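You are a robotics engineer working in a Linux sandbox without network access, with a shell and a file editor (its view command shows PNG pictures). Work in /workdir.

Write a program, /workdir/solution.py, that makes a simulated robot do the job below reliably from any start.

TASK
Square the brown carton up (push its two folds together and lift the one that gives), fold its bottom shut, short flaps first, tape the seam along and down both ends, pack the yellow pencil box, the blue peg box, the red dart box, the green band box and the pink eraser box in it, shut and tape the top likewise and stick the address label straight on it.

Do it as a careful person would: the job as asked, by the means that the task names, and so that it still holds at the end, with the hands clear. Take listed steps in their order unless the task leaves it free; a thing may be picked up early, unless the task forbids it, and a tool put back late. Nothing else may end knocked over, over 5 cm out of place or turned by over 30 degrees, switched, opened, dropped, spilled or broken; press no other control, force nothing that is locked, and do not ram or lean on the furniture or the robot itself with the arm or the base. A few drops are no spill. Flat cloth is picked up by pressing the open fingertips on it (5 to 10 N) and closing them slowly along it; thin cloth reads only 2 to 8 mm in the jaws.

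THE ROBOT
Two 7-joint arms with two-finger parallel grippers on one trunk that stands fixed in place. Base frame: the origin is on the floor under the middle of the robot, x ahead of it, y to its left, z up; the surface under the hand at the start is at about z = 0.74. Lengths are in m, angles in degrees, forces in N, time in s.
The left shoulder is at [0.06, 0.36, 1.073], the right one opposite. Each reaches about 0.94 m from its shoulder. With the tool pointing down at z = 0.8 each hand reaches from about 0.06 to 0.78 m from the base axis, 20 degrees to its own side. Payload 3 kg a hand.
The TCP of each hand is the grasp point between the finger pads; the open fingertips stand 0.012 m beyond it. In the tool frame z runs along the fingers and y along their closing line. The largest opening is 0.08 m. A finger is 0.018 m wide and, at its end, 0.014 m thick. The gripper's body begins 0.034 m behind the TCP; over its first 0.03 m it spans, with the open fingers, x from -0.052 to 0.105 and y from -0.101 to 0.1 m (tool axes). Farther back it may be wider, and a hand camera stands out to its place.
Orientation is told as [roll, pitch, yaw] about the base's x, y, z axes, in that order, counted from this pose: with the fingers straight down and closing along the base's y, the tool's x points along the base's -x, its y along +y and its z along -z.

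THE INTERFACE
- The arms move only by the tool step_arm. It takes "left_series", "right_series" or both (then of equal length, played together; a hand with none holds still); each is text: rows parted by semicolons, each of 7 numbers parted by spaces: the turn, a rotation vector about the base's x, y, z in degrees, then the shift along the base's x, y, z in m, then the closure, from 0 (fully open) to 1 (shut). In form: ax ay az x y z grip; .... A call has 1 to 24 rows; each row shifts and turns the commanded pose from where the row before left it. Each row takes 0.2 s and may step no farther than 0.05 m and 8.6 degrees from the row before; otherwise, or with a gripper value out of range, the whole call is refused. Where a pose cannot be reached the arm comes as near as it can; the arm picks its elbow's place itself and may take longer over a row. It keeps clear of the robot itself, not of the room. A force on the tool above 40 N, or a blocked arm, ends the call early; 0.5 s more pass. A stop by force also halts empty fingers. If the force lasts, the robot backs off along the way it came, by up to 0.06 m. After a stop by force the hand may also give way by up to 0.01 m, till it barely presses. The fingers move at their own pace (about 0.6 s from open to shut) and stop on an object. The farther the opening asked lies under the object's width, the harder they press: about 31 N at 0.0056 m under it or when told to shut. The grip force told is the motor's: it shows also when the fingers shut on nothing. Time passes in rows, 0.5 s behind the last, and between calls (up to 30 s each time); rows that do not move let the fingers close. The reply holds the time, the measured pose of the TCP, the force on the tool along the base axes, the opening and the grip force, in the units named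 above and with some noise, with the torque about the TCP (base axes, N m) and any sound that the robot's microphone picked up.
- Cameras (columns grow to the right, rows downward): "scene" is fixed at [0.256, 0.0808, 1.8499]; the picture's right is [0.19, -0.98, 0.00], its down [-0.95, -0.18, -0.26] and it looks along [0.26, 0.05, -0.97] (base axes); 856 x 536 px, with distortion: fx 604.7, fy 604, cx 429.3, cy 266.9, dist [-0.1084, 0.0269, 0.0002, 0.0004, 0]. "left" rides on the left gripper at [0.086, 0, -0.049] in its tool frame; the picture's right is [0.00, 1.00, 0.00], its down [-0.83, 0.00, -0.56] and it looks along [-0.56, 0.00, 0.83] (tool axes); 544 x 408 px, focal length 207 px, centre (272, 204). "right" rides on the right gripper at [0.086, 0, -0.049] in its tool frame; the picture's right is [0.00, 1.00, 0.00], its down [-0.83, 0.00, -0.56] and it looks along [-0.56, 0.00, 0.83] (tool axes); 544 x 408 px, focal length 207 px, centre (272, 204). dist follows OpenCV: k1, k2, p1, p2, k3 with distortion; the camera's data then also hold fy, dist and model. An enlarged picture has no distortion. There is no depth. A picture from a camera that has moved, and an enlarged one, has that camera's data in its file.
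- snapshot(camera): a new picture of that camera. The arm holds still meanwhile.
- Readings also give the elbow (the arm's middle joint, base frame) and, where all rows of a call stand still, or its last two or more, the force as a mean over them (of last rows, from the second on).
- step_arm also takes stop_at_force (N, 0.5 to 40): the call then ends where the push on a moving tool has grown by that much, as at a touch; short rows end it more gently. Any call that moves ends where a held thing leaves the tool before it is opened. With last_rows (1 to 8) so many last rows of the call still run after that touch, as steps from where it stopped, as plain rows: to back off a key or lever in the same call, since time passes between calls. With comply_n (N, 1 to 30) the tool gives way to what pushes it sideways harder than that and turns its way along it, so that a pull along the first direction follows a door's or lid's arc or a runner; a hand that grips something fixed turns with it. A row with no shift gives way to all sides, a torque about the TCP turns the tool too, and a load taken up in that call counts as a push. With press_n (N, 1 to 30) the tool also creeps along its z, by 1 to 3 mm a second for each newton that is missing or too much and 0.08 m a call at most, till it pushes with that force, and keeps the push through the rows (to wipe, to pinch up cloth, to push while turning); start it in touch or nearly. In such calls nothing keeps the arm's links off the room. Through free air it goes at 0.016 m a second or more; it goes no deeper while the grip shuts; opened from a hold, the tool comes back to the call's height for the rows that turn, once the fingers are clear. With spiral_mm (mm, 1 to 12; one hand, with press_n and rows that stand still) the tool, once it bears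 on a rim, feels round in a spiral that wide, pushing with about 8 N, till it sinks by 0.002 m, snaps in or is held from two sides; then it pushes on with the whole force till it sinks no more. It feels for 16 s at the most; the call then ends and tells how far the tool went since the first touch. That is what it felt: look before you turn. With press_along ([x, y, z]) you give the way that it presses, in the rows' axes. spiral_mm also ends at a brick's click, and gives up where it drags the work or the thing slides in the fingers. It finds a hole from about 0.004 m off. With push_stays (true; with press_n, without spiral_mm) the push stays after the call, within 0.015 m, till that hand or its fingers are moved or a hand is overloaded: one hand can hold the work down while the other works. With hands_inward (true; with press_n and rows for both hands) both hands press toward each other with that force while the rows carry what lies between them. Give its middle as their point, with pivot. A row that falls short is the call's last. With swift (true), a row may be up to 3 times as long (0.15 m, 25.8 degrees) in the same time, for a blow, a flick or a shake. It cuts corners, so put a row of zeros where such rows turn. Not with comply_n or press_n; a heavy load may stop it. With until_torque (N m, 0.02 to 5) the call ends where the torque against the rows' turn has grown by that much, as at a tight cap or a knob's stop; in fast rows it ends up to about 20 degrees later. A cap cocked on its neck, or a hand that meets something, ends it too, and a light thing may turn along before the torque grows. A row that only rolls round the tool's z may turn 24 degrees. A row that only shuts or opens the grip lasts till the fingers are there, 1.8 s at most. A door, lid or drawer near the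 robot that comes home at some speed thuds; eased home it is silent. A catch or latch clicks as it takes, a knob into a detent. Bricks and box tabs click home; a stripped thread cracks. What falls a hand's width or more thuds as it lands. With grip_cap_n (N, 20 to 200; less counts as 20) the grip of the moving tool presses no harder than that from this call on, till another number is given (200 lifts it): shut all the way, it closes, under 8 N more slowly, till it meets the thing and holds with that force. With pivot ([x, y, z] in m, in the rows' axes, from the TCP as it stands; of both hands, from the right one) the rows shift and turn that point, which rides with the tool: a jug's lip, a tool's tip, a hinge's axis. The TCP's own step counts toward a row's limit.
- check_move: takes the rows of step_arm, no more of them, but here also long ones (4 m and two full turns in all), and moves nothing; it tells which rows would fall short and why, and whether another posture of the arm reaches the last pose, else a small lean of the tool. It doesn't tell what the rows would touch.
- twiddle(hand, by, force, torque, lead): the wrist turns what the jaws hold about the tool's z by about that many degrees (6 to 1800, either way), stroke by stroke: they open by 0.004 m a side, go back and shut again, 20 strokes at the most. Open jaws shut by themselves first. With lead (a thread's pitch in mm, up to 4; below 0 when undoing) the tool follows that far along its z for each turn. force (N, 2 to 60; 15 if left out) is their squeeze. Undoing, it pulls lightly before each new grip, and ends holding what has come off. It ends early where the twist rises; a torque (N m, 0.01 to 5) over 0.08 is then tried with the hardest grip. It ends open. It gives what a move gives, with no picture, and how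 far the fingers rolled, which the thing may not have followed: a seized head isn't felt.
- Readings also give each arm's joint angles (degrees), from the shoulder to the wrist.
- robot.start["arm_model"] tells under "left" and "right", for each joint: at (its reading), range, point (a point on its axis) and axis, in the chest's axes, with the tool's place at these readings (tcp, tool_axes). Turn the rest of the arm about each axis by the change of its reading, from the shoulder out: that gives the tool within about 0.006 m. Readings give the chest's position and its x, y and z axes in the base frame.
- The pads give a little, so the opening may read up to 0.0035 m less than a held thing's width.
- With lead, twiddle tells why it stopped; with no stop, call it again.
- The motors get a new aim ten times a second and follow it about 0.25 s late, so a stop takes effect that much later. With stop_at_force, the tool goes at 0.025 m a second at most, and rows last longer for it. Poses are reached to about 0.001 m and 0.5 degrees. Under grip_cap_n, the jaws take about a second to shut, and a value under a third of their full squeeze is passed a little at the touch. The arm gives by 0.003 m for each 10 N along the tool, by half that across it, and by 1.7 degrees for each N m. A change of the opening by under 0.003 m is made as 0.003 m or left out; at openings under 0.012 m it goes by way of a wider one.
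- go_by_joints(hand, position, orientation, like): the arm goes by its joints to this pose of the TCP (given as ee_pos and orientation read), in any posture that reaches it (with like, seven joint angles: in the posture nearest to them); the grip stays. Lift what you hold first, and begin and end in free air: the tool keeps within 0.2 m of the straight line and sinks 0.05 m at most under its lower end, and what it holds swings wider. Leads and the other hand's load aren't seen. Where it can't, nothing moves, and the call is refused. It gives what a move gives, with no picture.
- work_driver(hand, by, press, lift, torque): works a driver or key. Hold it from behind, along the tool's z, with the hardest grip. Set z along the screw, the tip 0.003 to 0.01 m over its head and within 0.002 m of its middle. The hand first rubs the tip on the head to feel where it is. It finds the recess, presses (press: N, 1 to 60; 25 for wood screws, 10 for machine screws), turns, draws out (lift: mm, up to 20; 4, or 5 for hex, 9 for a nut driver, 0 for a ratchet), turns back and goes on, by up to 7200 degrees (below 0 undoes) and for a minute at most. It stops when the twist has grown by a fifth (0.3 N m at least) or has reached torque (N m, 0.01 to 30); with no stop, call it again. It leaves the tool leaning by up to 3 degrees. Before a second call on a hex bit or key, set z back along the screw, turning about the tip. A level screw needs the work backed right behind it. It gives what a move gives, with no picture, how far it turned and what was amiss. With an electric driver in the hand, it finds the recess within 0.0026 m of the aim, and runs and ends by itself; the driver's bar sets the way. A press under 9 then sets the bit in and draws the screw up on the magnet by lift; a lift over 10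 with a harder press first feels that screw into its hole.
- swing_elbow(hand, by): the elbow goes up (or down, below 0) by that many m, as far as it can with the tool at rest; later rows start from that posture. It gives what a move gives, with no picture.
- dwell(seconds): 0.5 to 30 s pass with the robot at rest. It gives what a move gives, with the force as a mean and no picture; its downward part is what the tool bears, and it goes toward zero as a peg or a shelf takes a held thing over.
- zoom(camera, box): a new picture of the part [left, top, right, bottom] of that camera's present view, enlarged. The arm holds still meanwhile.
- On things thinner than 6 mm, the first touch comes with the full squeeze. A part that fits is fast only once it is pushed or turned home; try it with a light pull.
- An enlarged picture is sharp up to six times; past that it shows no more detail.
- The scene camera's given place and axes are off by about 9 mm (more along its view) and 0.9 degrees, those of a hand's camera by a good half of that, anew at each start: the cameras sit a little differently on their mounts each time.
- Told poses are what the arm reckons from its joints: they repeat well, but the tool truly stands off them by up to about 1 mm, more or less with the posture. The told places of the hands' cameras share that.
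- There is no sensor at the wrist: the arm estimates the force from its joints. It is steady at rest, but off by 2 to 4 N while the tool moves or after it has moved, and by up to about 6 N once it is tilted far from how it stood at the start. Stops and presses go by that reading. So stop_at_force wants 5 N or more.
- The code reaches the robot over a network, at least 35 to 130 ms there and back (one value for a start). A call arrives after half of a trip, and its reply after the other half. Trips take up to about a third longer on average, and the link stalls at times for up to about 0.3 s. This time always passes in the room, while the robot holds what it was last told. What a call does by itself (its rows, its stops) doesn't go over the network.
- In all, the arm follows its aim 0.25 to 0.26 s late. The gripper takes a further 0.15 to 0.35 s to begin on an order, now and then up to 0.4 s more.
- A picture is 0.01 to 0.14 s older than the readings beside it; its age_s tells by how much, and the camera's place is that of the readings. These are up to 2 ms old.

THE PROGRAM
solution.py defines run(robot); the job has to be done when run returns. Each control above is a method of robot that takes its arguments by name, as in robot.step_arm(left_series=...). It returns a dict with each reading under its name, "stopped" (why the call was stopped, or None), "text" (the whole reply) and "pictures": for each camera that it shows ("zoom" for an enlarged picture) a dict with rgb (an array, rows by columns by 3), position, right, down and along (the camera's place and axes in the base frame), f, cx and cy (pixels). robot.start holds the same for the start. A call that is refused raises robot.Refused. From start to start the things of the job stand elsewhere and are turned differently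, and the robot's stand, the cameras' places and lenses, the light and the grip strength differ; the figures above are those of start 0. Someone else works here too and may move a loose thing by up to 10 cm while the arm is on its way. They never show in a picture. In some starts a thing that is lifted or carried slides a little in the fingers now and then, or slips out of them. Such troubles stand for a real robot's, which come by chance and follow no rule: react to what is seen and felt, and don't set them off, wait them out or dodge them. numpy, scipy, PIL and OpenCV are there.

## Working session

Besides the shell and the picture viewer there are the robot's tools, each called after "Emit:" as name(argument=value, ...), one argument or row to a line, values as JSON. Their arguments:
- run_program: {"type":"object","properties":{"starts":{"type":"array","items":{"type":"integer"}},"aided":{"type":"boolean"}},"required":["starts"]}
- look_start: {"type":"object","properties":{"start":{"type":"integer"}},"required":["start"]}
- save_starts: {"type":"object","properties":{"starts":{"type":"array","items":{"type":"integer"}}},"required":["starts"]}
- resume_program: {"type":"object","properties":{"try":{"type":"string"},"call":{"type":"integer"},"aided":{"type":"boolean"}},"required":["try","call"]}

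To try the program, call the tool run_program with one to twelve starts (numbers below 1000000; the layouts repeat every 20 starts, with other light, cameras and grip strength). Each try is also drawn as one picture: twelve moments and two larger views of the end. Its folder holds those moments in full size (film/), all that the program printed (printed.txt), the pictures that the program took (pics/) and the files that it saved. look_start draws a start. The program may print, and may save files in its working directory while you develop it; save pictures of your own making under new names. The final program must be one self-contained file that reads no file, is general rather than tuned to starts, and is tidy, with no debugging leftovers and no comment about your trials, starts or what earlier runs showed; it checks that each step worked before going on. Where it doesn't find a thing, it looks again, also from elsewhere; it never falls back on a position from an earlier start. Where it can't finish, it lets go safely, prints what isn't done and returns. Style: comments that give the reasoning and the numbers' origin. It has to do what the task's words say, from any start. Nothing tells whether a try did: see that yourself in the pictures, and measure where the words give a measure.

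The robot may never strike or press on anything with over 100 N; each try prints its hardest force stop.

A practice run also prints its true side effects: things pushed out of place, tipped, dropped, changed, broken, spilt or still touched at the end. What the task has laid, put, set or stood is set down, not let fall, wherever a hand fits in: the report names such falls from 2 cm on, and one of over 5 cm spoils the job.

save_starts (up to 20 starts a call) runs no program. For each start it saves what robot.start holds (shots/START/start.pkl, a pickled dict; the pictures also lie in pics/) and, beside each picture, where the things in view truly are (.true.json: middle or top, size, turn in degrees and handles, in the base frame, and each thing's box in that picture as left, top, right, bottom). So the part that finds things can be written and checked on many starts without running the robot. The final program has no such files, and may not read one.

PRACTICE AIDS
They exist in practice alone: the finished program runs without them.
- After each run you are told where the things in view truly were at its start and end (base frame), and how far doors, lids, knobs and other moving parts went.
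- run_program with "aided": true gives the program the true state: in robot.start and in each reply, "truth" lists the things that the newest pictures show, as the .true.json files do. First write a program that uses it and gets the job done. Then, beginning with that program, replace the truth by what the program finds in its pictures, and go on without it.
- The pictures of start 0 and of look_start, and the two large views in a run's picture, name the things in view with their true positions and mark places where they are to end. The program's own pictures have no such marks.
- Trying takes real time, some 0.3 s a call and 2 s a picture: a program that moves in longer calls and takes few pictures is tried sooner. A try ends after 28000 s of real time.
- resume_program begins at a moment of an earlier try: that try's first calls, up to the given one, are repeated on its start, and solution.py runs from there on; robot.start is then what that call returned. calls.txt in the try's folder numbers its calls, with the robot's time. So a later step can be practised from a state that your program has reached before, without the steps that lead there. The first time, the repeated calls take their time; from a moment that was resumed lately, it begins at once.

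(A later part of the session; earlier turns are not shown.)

```bash
cd /workdir && ls && ls runs | tail -5
```

```text
dev
pics
runs
shots
show_true.py
solution.py
start0
046_start8
047_start8
048_start8
049_start8
050_start8
```

```bash
cd /workdir && cat dev/core.py dev/motion.py
```

```text
import math

import cv2
import numpy as np
from scipy.optimize import least_squares
from scipy.spatial.transform import Rotation

# ---------------------------------------------------------------- geometry

X, Y, Z = np.eye(3)
DOWN = np.diag([-1.0, 1.0, -1.0])  # tool axes at roll = pitch = yaw = 0
TABLE = 0.74


def vec(*values):
    return np.array(values, float)


def unit(v):
    return np.asarray(v, float) / np.linalg.norm(v)


def sin(degrees):
    return np.sin(np.radians(degrees))


def cos(degrees):
    return np.cos(np.radians(degrees))


def heading(degrees):
    return vec(cos(degrees), sin(degrees), 0)


def wrap(degrees, period=360):
    return (degrees + period / 2) % period - period / 2


def rot(axis, degrees):
    return Rotation.from_rotvec(unit(axis) * np.radians(degrees)).as_matrix()


def turn_between(a, b):
    """Rotation vector (degrees, base axes) that takes the axes a to the axes b."""
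    return Rotation.from_matrix(b @ np.swapaxes(a, -1, -2)).as_rotvec(degrees=True)


def tool_axes(z, x):
    """Tool axes with the fingers along z and the camera on the side of x."""
    z = unit(z)
    x = unit(x - z * (x @ z))
    return np.c_[x, np.cross(z, x), z]


def grid(xs, ys, zs):
    return np.array([(x, y, z) for x in xs for y in ys for z in zs], float)


def split(start, goal, step, turn):
    """Poses after start up to goal, in equal steps of at most step m and turn degrees."""
    w = turn_between(start[1], goal[1])
    n = max(1, math.ceil(max(np.linalg.norm(goal[0] - start[0]) / step, np.linalg.norm(w) / turn) - 1e-6))
    return n, lambda f: (start[0] + (goal[0] - start[0]) * f,
                         Rotation.from_rotvec(w * f, degrees=True).as_matrix() @ start[1])


class Failed(Exception):
    """A step did not work; the text says what was seen or felt."""


# ---------------------------------------------------------------- arm model
# step_arm keeps the arms off each other but not off the room, and the room's wall runs
# close by the left shoulder. So the program carries a model of the arms and chooses, before
# each stretch of work, a posture from which that stretch stays clear of everything.

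# Link lengths and ranges are those of robot.start["arm_model"] with all joints turned to zero.
JOINT_LOW = vec(-164, -99, -164, 6, -164, -33, -209)
JOINT_HIGH = vec(164, 99, 164, 174, 164, 179, 119)
UPPER_ARM, FOREARM, WRIST = vec(0.0825, 0, 0.316), vec(-0.0825, 0, 0.384), vec(-0.088, 0, 0.207)

# Balls (x, y, z, radius) that fill the right arm's outline, link by link; the left arm is its
# mirror image. Each list is told from the joint that carries it, the last from the TCP.
LINK_BALLS = [np.array(balls) for balls in (
    [(0, 0.06, 0, 0.062), (0, -0.06, 0, 0.062), (0, 0, -0.1, 0.062)],
    [(0, 0, 0.1, 0.062), (0, 0, 0.16, 0.06), (0, 0, 0.22, 0.06)],
    [(0, 0.068, 0, 0.056), (0, 0, 0, 0.056), (0, -0.068, 0, 0.056), (-0.05, 0, -0.04, 0.055)],
    [(-0.05, 0, 0.04, 0.055), (-0.0825, 0, 0.1, 0.06), (-0.0825, 0, 0.16, 0.06)],
    [(0, 0.04, -0.18, 0.05), (0, 0.075, -0.13, 0.035), (0, 0.09, -0.08, 0.033), (0, 0.075, 0, 0.055)],
    [(0, 0, 0, 0.052), (-0.045, 0, 0, 0.05), (-0.088, 0, -0.035, 0.048), (-0.088, 0, 0.01, 0.048)],
    [(0, y, z, 0.024) for y in (-0.08, -0.04, 0, 0.04, 0.08) for z in (-0.056, -0.085)]
    + [(0.092, 0, -0.066, 0.026), (-0.04, 0, -0.063, 0.02), (0, 0, -0.125, 0.046), (0, 0, -0.16, 0.046),
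       (0, 0, -0.005, 0.017)])]
SHOULDER_BALLS = 6  # so many of them make up the shoulder and the upper arm,
ARM_BALLS = 21  # and so many the arm without its hand


def about(axis, degrees):
    """Stack of rotations about the y (1) or z (2) axis."""
    c, s = cos(degrees), sin(degrees)
    m = np.zeros(np.shape(c) + (3, 3))
    i, j = (axis + 1) % 3, (axis + 2) % 3
    m[..., axis, axis], m[..., i, i], m[..., j, j], m[..., j, i], m[..., i, j] = 1, c, c, s, -s
    return m


def joint_margin(q):
    return np.minimum(q - JOINT_LOW, JOINT_HIGH - q).min(-1)


class Arm:
    """One arm: its model, the pose it was last told and what it carries."""

    def __init__(self, name, chest):
        self.name = name
        self.sign = 1 if name == "right" else -1
        self.shoulder = chest + vec(0.06, -0.36 * self.sign, 0)
        self.load = np.zeros((0, 4))  # balls round what the hand holds, in tool axes
        self.pose = self.grip = self.joints = self.measured = self.force = self.width = None

    def links(self, q):
        """Origin and axes of each link, for any stack of postures."""
        axes, R = [], np.eye(3)
        for i in range(7):
            R = R @ (about(1, q[..., i]) if i % 2 else about(2, self.sign * q[..., i]))
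            axes.append(R)
        shoulder = self.shoulder + np.zeros(q.shape[:-1] + (3,))
        elbow = shoulder + axes[2] @ UPPER_ARM
        wrist = elbow + axes[3] @ FOREARM
        return [shoulder, shoulder, elbow, elbow, wrist, wrist, wrist + axes[5] @ WRIST], axes

    def balls(self, q):
        """Centres and radii of the balls round the arm and its load."""
        sets = [b * vec(1, self.sign, 1, 1) for b in LINK_BALLS]
        sets[-1] = np.r_[sets[-1], self.load]
        centres = [o[..., None, :] + b[:, :3] @ np.swapaxes(R, -1, -2) for o, R, b in zip(*self.links(q), sets)]
        return np.concatenate(centres, -2), np.concatenate(sets)[:, 3]

    def postures(self, pose):
        """All postures that reach a pose, in closed form, for every second degree of the last joint."""
        q7 = np.arange(JOINT_LOW[6], JOINT_HIGH[6], 2.0)
        hand = pose[1] @ about(2, -self.sign * q7)
        reach = pose[0] - self.shoulder - hand @ WRIST
        upper, fore = np.linalg.norm(UPPER_ARM), np.linalg.norm(FOREARM)
        with np.errstate(invalid="ignore"):  # out of reach gives NaN, which the last line drops
            q4 = np.degrees(np.arccos(((reach ** 2).sum(1) - upper ** 2 - fore ** 2) / (2 * upper * fore))
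                            + np.arcsin(UPPER_ARM[0] / upper) - np.arcsin(FOREARM[0] / fore))
            a, b = about(1, -q4) @ UPPER_ARM + FOREARM, np.einsum("nji,nj->ni", hand, reach)
            roll = np.degrees(np.arcsin(-b[:, 1] / a[:, 0]))
            found = []
            for q5 in (roll, 180 - roll):
                q6 = np.degrees(np.arctan2(a[:, 0] * cos(q5), a[:, 2]) - np.arctan2(b[:, 0], b[:, 2]))
                m = hand @ np.swapaxes(about(1, q4) @ about(2, q5) @ about(1, q6), 1, 2)
                for k in (1, -1):
                    q1, q2, q3 = np.degrees([np.arctan2(k * m[:, 1, 2], k * m[:, 0, 2]), k * np.arccos(m[:, 2, 2]),
                                             np.arctan2(k * m[:, 2, 1], -k * m[:, 2, 0])])
                    found.append(np.c_[wrap(np.c_[self.sign * q1, q2, self.sign * q3, q4, self.sign * q5, q6]), q7])
            found = np.concatenate(found)
            return found[joint_margin(found) > 0]

    def follow(self, q, poses):
        """Postures along a path of rows, which the arm follows with the least turning of its joints."""
        path = [q]
        for start, goal in zip(poses, poses[1:]):
            n, at = split(start, goal, 0.04, 8)
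            for k in range(1, n + 1):
                p, R = at(k / n)
                for _ in range(2):
                    origins, axes = self.links(q)
                    spin = np.stack([A[..., 1] if i % 2 else self.sign * A[..., 2] for i, A in enumerate(axes)], -2)
                    lever = origins[6][..., None, :] - np.stack(origins[:1] * 3 + origins[3:], -2)
                    J = np.concatenate([np.cross(spin, lever), spin], -1)
                    error = np.concatenate([p - origins[6], np.radians(turn_between(axes[6], R))], -1)
                    gain = np.linalg.solve(np.swapaxes(J, -1, -2) @ J + 1e-5 * np.eye(6), error[..., None])
                    q = q + np.degrees(J @ gain)[..., 0]
                path.append(q)
        return np.stack(path, -2)


# ---------------------------------------------------------------- moving


def gap(a, b):
    """Least distance between two sets of balls, for each posture of the first."""
    apart = np.linalg.norm(a[0][..., :, None, :] - b[0], axis=-1)
    return (apart - a[1][:, None] - b[1]).min((-1, -2))


class Mover:
    """The robot's controls in terms of poses (TCP, tool axes), with the checks that they lack."""

    def __init__(self, robot):
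        self.robot = robot
        reading = robot.dwell(seconds=0.5)
        self.left, self.right = (Arm(name, np.array(reading["chest position"])) for name in ("left", "right"))
        self.arms = (self.left, self.right)
        self.sounds = []
        self.wall = 0.51  # y of the room's wall: just beside the left shoulder till it has been seen
        self.leaflet = 0.62  # x of the leaflet's foot, likewise at its nearest
        self.blocks = {}  # things that stand in the way, as (lowest corner, highest corner)
        self.read(reading)
        for arm in self.arms:
            arm.pose = arm.measured
            arm.grip = 1.0 if reading[arm.name + "_gripper_force"] > 5 else float(np.clip(1 - arm.width / 0.08, 0, 1))

    def read(self, reply):
        for arm in self.arms:
            turn = Rotation.from_euler("xyz", reply[arm.name + "_orientation"], degrees=True)
            arm.measured = (np.array(reply[arm.name + "_ee_pos"]), turn.as_matrix() @ DOWN)
            arm.joints = np.array(reply[arm.name + "_joint angles"])
            arm.force = np.array(reply[arm.name + "_ft_force"])
            arm.width = reply[arm.name + "_width"]
        for line in reply["text"].split("\n"):
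            if line.startswith("heard"):
                self.sounds += line.split(":", 1)[1].replace(",", " ").split()
        return reply

    def other(self, arm):
        return self.right if arm is self.left else self.left

    def wait(self, seconds=0.5):
        self.read(self.robot.dwell(seconds=seconds))

    def rows(self, ways, step=0.045, turn=8.0, **options):
        """Take one hand, or both in step, through poses (TCP, axes[, closure]); tell if a touch ended it."""
        ways = {arm: [way] if isinstance(way, tuple) else way for arm, way in ways.items()}
        lines = {arm: [] for arm in ways}
        for i in range(len(next(iter(ways.values())))):
            legs = {arm: split(lines[arm][-1] if i else arm.pose, way[i], step, turn) for arm, way in ways.items()}
            n = max(leg[0] for leg in legs.values())
            for arm, way in ways.items():
                grip = way[i][2] if len(way[i]) > 2 else lines[arm][-1][2] if i else arm.grip
                lines[arm] += [(*legs[arm][1](k / n), grip) for k in range(1, n + 1)]
        self.audit(lines)  # DEV
        for first in range(0, len(next(iter(lines.values()))), 24):
            series = {}
            for arm, line in lines.items():
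                text = []
                for p, R, arm.grip in line[first:first + 24]:
                    text.append(" ".join(f"{v:.6f}" for v in (*turn_between(arm.pose[1], R), *(p - arm.pose[0]), arm.grip)))
                    arm.pose = (p, R)
                series[arm.name + "_series"] = "; ".join(text)
            stopped = self.read(self.robot.step_arm(**series, **options))["stopped"]
            if stopped or "press_n" in options:
                for arm in lines:
                    arm.pose = arm.measured
            if stopped:
                if "stop_at_force" in options and "blocked" not in stopped:
                    return True
                raise Failed("the arm was stopped: " + stopped)
        return False

    def line(self, arm, poses, **options):
        return self.rows({arm: poses}, **options)

    def shift(self, arm, by, **options):
        return self.line(arm, (arm.pose[0] + by, arm.pose[1]), **options)

    def jaws(self, arm, opening):
        """Set the opening (m) and wait for the fingers."""
        self.line(arm, (*arm.pose, 1 - opening / 0.08))
        self.wait()

    def room(self, arm, q, in_transit):
        """Clearance of postures, 1 being ample and 0 a touch or a joint at its end.

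        At work the hand is meant to be near things, so then only the arm is kept off them.
        """
        centres, radii = arm.balls(q)
        x, y, z = np.moveaxis(centres, -1, 0)
        # The leaflet is 0.265 m high and leans back by 0.193 m, which gives its normal.
        free = np.maximum(0.81 * (self.leaflet - x) + 0.59 * (z - TABLE), z - TABLE - 0.265)
        free = np.minimum(free, z - TABLE - 0.08)  # the label feeder is the tallest of the low things
        free = np.minimum(free, x + 0.2)  # what stands behind the robot is never seen
        for low, high in self.blocks.values():
            free = np.minimum(free, np.linalg.norm(np.clip(centres, low, high) - centres, axis=-1))
        free = (free - radii)[..., :None if in_transit else ARM_BALLS].min(-1)
        own = np.linalg.norm(centres[..., ARM_BALLS - 4:, None, :] - centres[..., None, :SHOULDER_BALLS, :], axis=-1)
        own = (own - radii[ARM_BALLS - 4:, None] - radii[:SHOULDER_BALLS]).min((-1, -2))
        other = self.other(arm)
        # Nearer than about 0.02 m to itself the robot swings an elbow away, on the left into the wall.
        return np.stack([joint_margin(q) / 20, (self.wall - (y + radii).max(-1)) / 0.025, free / 0.03,
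                         (own - 0.015) / 0.04, (gap((centres, radii), other.balls(other.joints)) - 0.02) / 0.04])

    def is_clear(self, arm, postures):
        """Whether the straight way in joint space through postures is free. Its ends may lie near things."""
        f = np.linspace(0, 1, 13)[:, None]
        way = np.concatenate([a + (b - a) * f for a, b in zip(postures, postures[1:])])
        tcp = arm.links(way)[0][6]
        gone = np.r_[0, np.cumsum(np.linalg.norm(np.diff(tcp, axis=0), axis=1))]
        room = self.room(arm, way, True)[1:]
        needed = np.minimum(0.4, np.minimum(room[:, :1] + gone / 0.15, room[:, -1:] + (gone[-1] - gone) / 0.15))
        return (room > needed - 0.1).all() and tcp[:, 2].min() > min(tcp[0, 2], tcp[-1, 2]) - 0.03

    def choose(self, arm, poses):
        """Postures for the first pose, ranked by the clearance on the rows through the others."""
        q = arm.postures(poses[0])
        q = q[(np.abs(q[:, 0]) < 100) & (np.abs(q[:, 2]) < 130)]  # upper arm neither behind the back nor wrung
        if not len(q):
            return q, q[:, 0]
        q = q[::max(1, len(q) // 70)]
        path = arm.follow(q, poses)
        keep = np.unique(np.linspace(0, path.shape[1] - 1, 12).round().astype(int))
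        clear = np.minimum(self.room(arm, path[:, keep], False).min((0, 2)), joint_margin(path).min(1) / 20)
        order = np.argsort(np.abs(q - arm.joints).sum(1) / 2000 + np.abs(q[:, 2]) / 400 - np.minimum(clear, 1))
        return q[order], clear[order]

    def reach(self, arm, poses):
        """Go through free air to the first pose, in a posture that suits the rows through the others."""
        poses = [poses] if isinstance(poses, tuple) else poses
        options, clear = self.choose(arm, poses)
        goals = options[clear > max(0, clear.max(initial=0) - 0.35)][:6]
        self.plan_note(arm, options, clear)  # DEV
        for _ in range(3):
            ways = self.ways(arm, goals, poses[0])
            way = next((w for w in ways if self.is_clear(arm, [arm.joints] + w)), None)
            if way is None:
                break
            try:
                for q in way:
                    self.swing(arm, q)
                return
            except self.robot.Refused as refusal:
                print("  !refused", refusal, np.round(arm.joints), np.round(q))  # DEV
                goals = goals[np.abs(goals - way[-1]).max(1) > 10]
        raise Failed(f"the {arm.name} arm finds no clear way to {np.round(poses[0][0], 2)}")

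    def swing(self, arm, goal):
        """Go straight in joint space, in pieces so nearly straight for the tool that go_by_joints keeps to them."""
        start = arm.joints
        tcp = arm.links(start + (goal - start) * np.linspace(0, 1, 9)[:, None])[0][6]
        if np.linalg.norm(tcp - np.linspace(tcp[0], tcp[-1], 9), axis=1).max() > 0.12 or \
                tcp[:, 2].min() < min(tcp[0, 2], tcp[-1, 2]) - 0.03 or np.abs(goal - start).max() > 150:
            self.swing(arm, (start + goal) / 2)
            return self.swing(arm, goal)
        origins, axes = arm.links(goal)
        angles = Rotation.from_matrix(axes[6] @ DOWN).as_euler("xyz", degrees=True)
        reply = self.read(self.robot.go_by_joints(
            hand=arm.name, position=origins[6].tolist(), orientation=angles.tolist(), like=goal.tolist()))
        arm.pose = (origins[6], axes[6])
        self.way_note(arm, goal)  # DEV
        if reply["stopped"]:
            arm.pose = arm.measured
            raise Failed("the arm was stopped: " + reply["stopped"])

    def ways(self, arm, goals, pose):
        """Ways to the goal postures: straight first, then over higher and higher poses."""
        for q in goals:
            yield [q]
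        for rise in (0.06, 0.12, 0.2):
            above_start = arm.follow(arm.joints, [arm.pose, (arm.pose[0] + rise * Z, arm.pose[1])])[-1]
            for q in goals:
                above_goal = arm.follow(q, [pose, (pose[0] + rise * Z, pose[1])])[-1]
                for way in ([above_goal, q], [above_start, q], [above_start, above_goal, q]):
                    if min(map(joint_margin, way)) > 2:
                        yield way
        for q in goals:
            for q1 in (15, 35, -5):  # over a folded posture with the hand high up
                yield [vec(q1, -20, 0, 125, 0, 75, (q[6] + arm.joints[6]) / 2), q]
```

```bash
cd /workdir && cat dev/devlib.py dev/keep.py dev/e.sh /tmp/main.py; cat dev/st1.py dev/st2.py
```

```text
# ---- development aids (left out of the final file)
np.set_printoptions(precision=4, suppress=True, linewidth=200)
A=vec; T0=TABLE
def f3(v,n=1): return '('+','.join(f'{x:.{n}f}' for x in v)+')'
def _audit(s,lines):
    for arm,line in lines.items():
        path=arm.follow(arm.joints,[arm.pose]+line); r=s.room(arm,path,False).min(1)
        if len(lines)>1: r=r[:4]
        if r.min()<.15: print('  !audit',arm.name,'lim/wall/free/own/other',f3(r,2),f3(line[-1][0],3),f3(path[-1],0))
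Mover.audit=_audit
Mover.plan_note=lambda s,arm,o,c: (len(c)==0 or c.max()<.5) and print('  !plan',arm.name,f3(c[:3],2),len(o) and f3(o[0],0))
Mover.way_note=lambda s,arm,q: np.abs(q-arm.joints).max()>4 and print('  !way',arm.name,f3(q,0),f3(arm.joints,0))
def _show(s,tag='',*arms):
    print(f'[{tag}]'+''.join(f" |{a.name[0].upper()} {f3(a.measured[0]*1000,0)} e{f3((a.measured[0]-a.pose[0])*1000)} F{f3(a.force)} w{a.width*1000:.1f}" for a in arms or s.arms),*s.sounds); s.sounds.clear()
Mover.show=_show
def _look(s,p,w=0.5,c='scene'):
    if c=='scene':
        if not hasattr(s,'cam'): s.cam=s.robot.start.get('pictures',{}).get('scene') or s.robot.snapshot(camera='scene')['pictures']['scene']
        k=s.cam
    else:
        P,R=getattr(s,c).measured; k=dict(position=P+R@A(.086,0,-.049),right=R@Y,down=R@A(-.827,0,-.562),along=R@A(-.562,0,.827),f=206.9,cx=272,cy=204)
    d=np.asarray(p)-k['position']; z=d@k['along']; u=k['cx']+k['f']*(d@k['right'])/z; v=k['cy']+k['f']*(d@k['down'])/z; a=k['f']*w/2/z
    W,H=(856,536) if c=='scene' else (544,408); a=min(a,W/2); b=a*H/W
    u=min(max(u,a),W-a); v=min(max(v,b),H-b)
    r=s.robot.zoom(camera=c,box=[int(max(0,u-a)),int(max(0,v-b)),int(min(W,u+a)),int(min(H,v+b))])
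    s.truth={t['name'].replace('brown carton ',''):t for t in r.get('truth',[])}
    T=s.truth; print('   ',{k.replace(' flap','').replace('bottom','b').replace('top','t'):v['now'] for k,v in T.items() if 'now' in v and(abs(v['now'])>2.5 and abs(v['now']-90)>1.5)}, [T['brown carton'][k] for k in('centre','yaw','tilt')] if 'brown carton' in T else '')
    return r['pictures']['zoom']
Mover.look=_look
Mover.q=lambda s: print('   q',f3(s.left.joints,0),f3(s.right.joints,0))
def rectpose(b,z):
    T=b.truth
    if 'brown carton' in T: b.front=T['brown carton']
    f=np.array(b.front['centre']); s=heading(b.front['yaw']); s=-s if s[0]>0 else s; n=np.cross(Z,s); c=f+n*.07175; c[2]=z
    return c,s,n
def handR(side,n,tau,pitch=0): return rot(n,pitch)@tool_axes(-side*n*sin(tau)-Z*cos(tau),-side*n*cos(tau)+Z*sin(tau))
TIP=A(.009,0,.012)
def flipW(c,s,c1,tau=58,g0=40,grip=(.05,.022)):
    n=np.cross(Z,s)
    def st(f,pre,up=0,side=1):
        Q=rot(n,-90*f); cc=c+(c1-c)*f; cc[2]=T0+.116*cos(90*f)+.1035*sin(90*f)+up
        R=Q@handR(side,n,tau,g0); return cc+Q@(s*grip[0]+Z*grip[1]+side*n*(.0735-pre))-R@TIP,R,.75
    return st
#!/bin/bash
# experiment: core + motion + devlib + stdin (def main(b))
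cd /workdir; cat dev/core.py dev/motion.py dev/devlib.py dev/keep.py - > solution.py
cat >> solution.py <<'F'
def run(robot):
    b=Mover(robot); b.wall=.52; b.leaflet=.69
    try: main(b,b.left,b.right)
    except Failed as e: print('ABORT',e); b.show(); b.q(); b.look(A(.48,0,.85),.9)
F
def main(b,L,Rr):
    G=A(.462,-.342,.768); R=DOWN@rot(Y,8); c=A(.468,.069,.856); s=heading(176)
    b.blocks['carton']=(c-A(.11,.08,.2),c+A(.11,.08,.05))
    Q=rot(Y,-8); Rr.load=np.array([[*(Q@A(-u-.18,v-.034,0)),r] for u,v,r in[(0,0,.03),(-.04,.02,.03),(-.104,.059,.058),(-.23,.034,.02),(-.275,.034,.02)]])
    b.shift(L,Z*.05); b.reach(L,(A(.42,.3,1.05),tool_axes(-Z,Y))); b.q()
    b.reach(Rr,[(G+Z*.15,R),(G,R)]); b.q(); b.line(Rr,(G+Z*.02,R)); b.line(Rr,(G-Z*.01,R),stop_at_force=6,step=.01); b.show('down',Rr); b.jaws(Rr,.056); Rr.load=Rr.load[:0]; b.shift(Rr,Z*.15)
    st=flipW(c,s,A(.52,.05,0))
    def to(*a,step=.015): b.rows({L:st(*a,side=-1),Rr:st(*a,side=1)},step=step)
    F=np.linspace(0,1,13)
    for arm in b.arms: b.reach(arm,[st(0,-.04,.1,arm.sign)]+[st(f,0,0,arm.sign) for f in F[::3]]+[st(1,-.05,.1,arm.sign)])
    b.q(); del b.blocks['carton']
    to(0,-.02,0,step=.03); to(0,.005,0,step=.005); b.show('press')
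    b.rows({a:[st(f,.005,.008,a.sign) for f in F[:7]] for a in b.arms},step=.02); b.show('half'); b.look(c,.6)
    b.rows({a:[st(f,.005,.008,a.sign) for f in F[7:]] for a in b.arms},step=.02); b.show('turned'); b.q()
    to(1,.005,.001,step=.003); b.show('down'); to(1,-.02,.001,step=.008); to(1,-.05,.1,step=.03); b.look(c,.6); b.q()
T0=.74
def handR(side,n,tau,pitch=0):
    """side +1: hand on the +n side, leaning out by tau, camera inward; then pitched about n"""
    t=np.radians(tau); z=-side*n*np.sin(t)-Z*np.cos(t)
    return rot(n,pitch)@frame(z,x=-side*n*np.cos(t)+Z*np.sin(t))
TIP=A(.009,0,.012)
def square(b,M,e,log=True):
    """M: front/right joint on the table, e: unit along the carton toward the left fold"""
    t=.0035; n=-e
    def st(th,ps,pre,tl=10,tr=0,dz=0):
        th,ps=np.radians([th,ps]); o=t*max(np.sin(ps),np.sin(th-ps))
        L=M+e*(.2*np.cos(ps)+o-pre)+Z*(.0041+.2*np.sin(ps)+dz); R=M-e*(.14*np.cos(th-ps)+o-pre)+Z*(-.0028+.14*np.sin(th-ps)+dz)
        Q=handR(-1,n,tl); P=handR(1,n,tr)
        return (L-Q@TIP,Q,.3),(R-P@TIP,P,.3)
    def to(*a,**k):
        l,r=st(*a,**k); b.move(left=l,right=r,step=.015)
    def dia(th,**k): return st(th,th/2,0,tl=max(10,th/2-15),tr=max(0,th/2-15),dz=.002,**k)
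    l,r=st(2,0,-.005,dz=.08); b.move(left=l,right=r)
    to(2,0,-.005,dz=.012); to(2,0,-.005); to(2,0,.01); b.show('push'); to(10,8,.01); to(16,14,.002); to(24,16,.001,dz=.002); to(32,18,0,dz=.002); b.show(32)
    ls,rs=zip(*[dia(a) for a in np.linspace(32,143,26)[1:]]); b.move(left=list(ls),right=list(rs),step=.015); b.show(143)

def cframe(n,up):
    """carton frame: columns s (along the seam), n (across, to the right hand), up"""
    n=unit(n); up=unit(up-n*(up@n)); return np.c_[np.cross(n,up),n,up]
def azn(a): a=np.radians(a); return A(-np.sin(a),-np.cos(a),0)
def tumble(b,c0,B0,c1,B1,g0,grip=A(0,0,0),tau=68,half=.0735,pre=.004,lift=.035,g=.35,strut=None):
    """c0,B0 / c1,B1: pose before/after (column 1 = press axis); grip: world offset of the grip point before"""
    w=Rot.from_matrix(B1@B0.T).as_rotvec(); n0=B0[:,1]; nh=unit(n0*A(1,1,0)); Rw=cframe(n0,Z)@cframe(nh,Z).T
    def st(f,pre,up=0):
        Q=Rot.from_rotvec(w*f).as_matrix(); c=c0+(c1-c0)*f+Z*(up+lift*abs(np.sin(np.pi*f))**.7); o=[]
        for side in(-1,1):
            R=Q@Rw@handR(side,nh,tau,g0); p=c+Q@(grip+side*(n0 if strut is None else strut)*(half-pre)); o.append((p-R@TIP,R,g))
        return o
    def to(*a,step=.015,**k):
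        l,r=st(*a,**k); b.move(left=l,right=r,step=step)
    to(0,-.04,up=.03,step=.04); to(0,-.015); to(0,pre,step=.006); b.show('press')
    ls,rs=zip(*[st(f,pre,.006) for f in np.linspace(0,1,15)]); b.move(left=list(ls),right=list(rs),step=.015); b.show('turned')
    to(1,pre,.001,step=.003); b.show('down'); to(1,-.02,.001,step=.008); to(1,-.04,.05,step=.03)
def walls(b): print('   ',{k.replace('bottom','b').replace('top','t'):v['centre'] for k,v in b.truth.items() if 'wall' in k or k=='brown carton'})
def joints(b): print('   q',b.last['left_joint angles'],b.last['right_joint angles'])
def stand(b,h,c0,B0,grip,c1,B1,eps=35,clear=.006,dry=False,cam=-1):
    """pinch a long flap (grip: world point) and turn the carton from c0,B0 to c1,B1"""
    s,n,up=B0.T; e=np.radians(eps); R=frame(-up*np.cos(e)+s*np.sin(e),x=cam*(s*np.cos(e)+up*np.sin(e)))
    w=Rot.from_matrix(B1@B0.T).as_rotvec(); P=[]
    corners=np.array(box_pts((-.1035,.1035),(-.07,.07),(-.1155,.1155)))@B0.T
    for f in np.linspace(0,1,16):
        Q=Rot.from_rotvec(w*f).as_matrix(); c=c0+(c1-c0)*f
        if 0<f<1: c[2]=T0-(corners@Q.T)[:,2].min()+clear
        P.append((c+Q@(grip-c0),Q@R))
    if dry: return P
    b.go(h,grip+up*.06+Z*.1,R,.55); b.go(h,grip+up*.04); b.go(h,grip,step=.015); b.show('at',[h]); b.go(h,g=1); b.wait(); b.show('pinch',[h])
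    b.move(**{h:P[1:8]},step=.03); b.look(c0,.6); b.angles(); b.move(**{h:P[8:]},step=.03); b.show('stood',[h]); b.look(c1,.6); b.angles(); b.go(h,g=.6); b.wait(); b.by(h,Z*.06)
def transit(b,h,p,R,like=None,g=None,zs=1.12):
    if b.p[h][2]<zs-.01: b.go(h,A(*b.p[h][:2],zs),g=g,step=.05)
    q=A(p[0],p[1],max(zs,p[2]))
    if like is not None: b.joints(h,q,R,like)
    else: b.go(h,q,R,step=.05)
    b.go(h,p,R,g,step=.05)
def foldpt(H,inn,phi,r,t=.0035,half=.014):
    """TCP of a closed vertical hand whose tip corner touches the flap's outer face at radius r"""
    a=np.radians(phi); p=H+r*(np.sin(a)*inn+np.cos(a)*Z)+t*(-np.cos(a)*inn+np.sin(a)*Z)
    return p+inn*half*np.clip((phi-90)/10,-1,1)+Z*.012
def cpose(b,z=None):
    """centre, seam dir s (toward robot), n (right), m (along the short walls, toward right)"""
    T=b.truth
    if 'brown carton' in T: b.front=T['brown carton']
    for k in('left wall','right wall','back wall'):
        if k in T: b.th=T[k]['now'] if k[0]!='b' else 180-T[k]['now']
    f=np.array(b.front['centre']); y=np.radians(b.front['yaw']); s=A(np.cos(y),np.sin(y),0)
    if s[0]>0: s=-s
    n=np.cross(Z,s); th=np.radians(getattr(b,'th',90)); m=n*np.sin(th)+s*np.cos(th); c=f+n*.00175+m*.07
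    if z is not None: c[2]=z
    return c,s,n,m
def edgept(H,inn,be,dr=0.,r=.07,t=.0035):
    a=np.radians(be); return H+(r-dr)*(np.sin(a)*inn+np.cos(a)*Z)+t*(-np.cos(a)*inn+np.sin(a)*Z)
def outR(side,n,tau):
    """hand on the side*n side, leaning out by tau, camera outward"""
    t=np.radians(tau); return frame(-side*n*np.sin(t)-Z*np.cos(t),x=side*n)
def longP(H,inn,be,R,tau):
    dr=min(.003,.0012/np.tan(np.radians(max(be,1)))) if be<90 else 0
    if be<=90-tau: return edgept(H,inn,be,dr)-R@A(0,0,.012),R
    return edgept(H,inn,be,dr,r=.07-.009)-R@A(.009,0,.012),R
def gunR(al,roller,s,ug=-.185,dw=-.002,pit=0):
    p,R=gunpose(al,roller,s,ug,dw); return p,R@rot(Y,pit)
def tapeinfo(b): print('    ',[(k,v) for k,v in b.truth.items() if 'tape' in k and 'gun' not in k or 'strip' in k], b.last['text'][-200:].split('\n')[-1] if 0 else '')
def tipc(R,w=0.,d=-Z):
    """offset from the TCP to the fingertip corner that lies farthest along d"""
    C=np.array(box_pts((-.009,.009),(-w/2-.014,w/2+.014),(.012,)))@R.T; return C[(C@d).argmax()]
def shortflaps(b,c,zh,first=True):
    h='left'
    for i,k in enumerate((-1,1)):
        b.look(c,.4); c,s,n,m=cpose(b,zh); inn=np.cross(m,Z)*-k; H=c+k*s*.1-m*.015; R=frame(-Z,x=-n)
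        def P(be):
            dr=min(.002,.0012/np.tan(np.radians(max(be,1)))) if be<90 else 0
            if be<=90: return edgept(H,inn,be,dr)-inn*.004+Z*.012,R
            return edgept(H,inn,be,0,r=.07-.018)+inn*.014+Z*.012,R
        if i==0: transit(b,h,P(0)[0]+Z*.015,R,g=1,like=[40,10,0,120,0,60,-80])
        else: b.go(h,P(0)[0]+Z*.015,R)
        b.move(left=[P(a) for a in(0,8,16,28,40,52,65,78,90,100,108,115)],step=.012); b.show('short',[h])
        b.move(left=[P(a) for a in(100,90,75,60,45)]+[(P(45)[0]+Z*.045,)],step=.02)
    b.look(c,.4); b.angles()
def longflaps(b,c,zh):
    c,s,n,m=cpose(b,zh); R=outR(-1,n,5); p=c-n*.033+Z*(.0035+.012)
    b.go('left',p+Z*.06,R,g=.12); b.go('left',p-Z*.002,step=.01); b.show('held',['left'])
    tau=38; R=outR(1,n,tau); H=c+m*.07+Z*.0035-s*.055; h='right'; P=lambda a:longP(H,-n,a,R,tau)
    transit(b,h,P(0)[0]+Z*.015,R,g=1,like=[16,-1,11,139,48,37,-101])
    b.move(right=[P(a) for a in(0,8,16,26,36)],step=.01); b.show(36); b.by('left',Z*.05); joints(b); b.by('left',Z*.05); joints(b); b.by('left',-n*.08+Z*.02); joints(b)
    b.move(right=[P(a) for a in(48,60,75,90)],step=.012); b.show(90,[h]); b.wait(2)
    b.move(right=[P(a) for a in(75,60,48,38)]+[(P(38)[0]+Z*.04+n*.02,)],step=.02); b.by(h,n*.15+Z*.08)
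    b.look(c,.4); b.angles(); c,s,n,m=cpose(b,zh); h='left'
    t=np.radians(12); R=frame(-s*np.sin(t)-Z*np.cos(t),x=s); H=c-m*.07+Z*.0035+s*.08; tip=R@A(.009,0,.012)
    P=lambda a:(edgept(H,n,a,min(.002,.0012/np.tan(np.radians(max(a,1)))))-n*.004-tip,R)
    b.go(h,P(0)[0]+Z*.03,R,g=1); b.go(h,P(0)[0]+Z*.01); b.move(left=[P(a) for a in(0,8,16,28,40,52,65,78,90)],step=.012); b.show(90,[h]); b.wait(2)
    b.move(left=[P(a) for a in(75,60,48,38)]+[(P(38)[0]+Z*.02,)],step=.02); b.look(c,.4); b.angles(); c,s,n,m=cpose(b,zh+.007)
    p=c+s*.08-tip; b.go(h,p+Z*.07,g=.58); b.go(h,p+Z*.045,step=.008)
    b.move(left=[(p+Z*z,R,g) for z,g in((.04,.7),(.035,.8),(.028,.9),(.02,1),(.01,1),(0,1),(-.005,1))],step=.004); b.show('shut',[h]); b.look(c,.4); b.angles()
PIT=8; UG=-.18; GQ=[0,36,26,100,95,64,57]
def takegun(b,G=A(.462,-.342,.768)):
    h='right'; R=R0@rot(Y,PIT)
    transit(b,h,G+Z*.08,R,g=.3,like=[10,0,0,140,0,45,10]); b.go(h,G,step=.02); b.go(h,g=1); b.wait(); b.show('grip',[h]); b.by(h,Z*.25)
def tape1(b,c,s,pw=.007):
    h='right'; n=np.cross(Z,s); G=lambda al,ds,dz:gunR(al,c+s*ds+Z*dz,s,UG-.003,-.001,PIT)
    b.joints(h,*G(105,-.135,.05),like=[-21,42,55,101,81,49,62]); joints(b)
    b.move(right=[G(105,-.135,-.05)]); b.move(right=[G(105,-.1155+pw,-.05)],step=.006); b.show('wall',[h]); print('    M',mom(b,h))
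    b.move(right=[G(105,-.1155+pw,0),G(103,-.112+pw*.7,.007),G(100,-.1035,.009),G(92,-.07,.009),G(95,0,.009)],step=.01,turn=5); b.show('mid'); joints(b)
def tape2(b,c,s,pw=.007):
    h='right'; n=np.cross(Z,s); G=lambda al,ds,dz:gunR(al,c+s*ds+Z*dz,s,UG-.003,-.001,PIT)
    b.by('left',Z*.03+s*.02); b.by('left',-n*.17+Z*.03); R=outR(-1,n,45); p=c-n*.06-R@A(.009,0,.012)
    b.go('left',p+Z*.05-n*.08,R,g=0); b.go('left',p+Z*.015); b.go('left',p-Z*.006,step=.007); b.show('hold'); joints(b)
    b.move(right=[G(72,.05,.008),G(54,.08,.007),G(38,.1035,.006)],step=.01,turn=4); b.show('edge'); joints(b)
    b.move(right=[G(37,.112-pw*.7,.004),G(37,.1155-pw,-.003),G(37,.1155-pw,-.05)],step=.008); b.show('leg'); print('    M',mom(b,h)); joints(b)
def flipW(c,s,c1,tau=70,g0=30,grip=(.05,.022),pre=.004,N=13):
    n=np.cross(Z,s); o={}
    def st(f,pre,up=0,side=1):
        Q=rot(n,-90*f); a=np.radians(90*f); cc=c+(c1-c)*f; cc[2]=T0+.116*np.cos(a)+.1035*np.sin(a)+up
        R=Q@handR(side,n,tau,g0); return cc+Q@(s*grip[0]+Z*grip[1]+side*n*(.0735-pre))-R@TIP,R,.75
    return st
```

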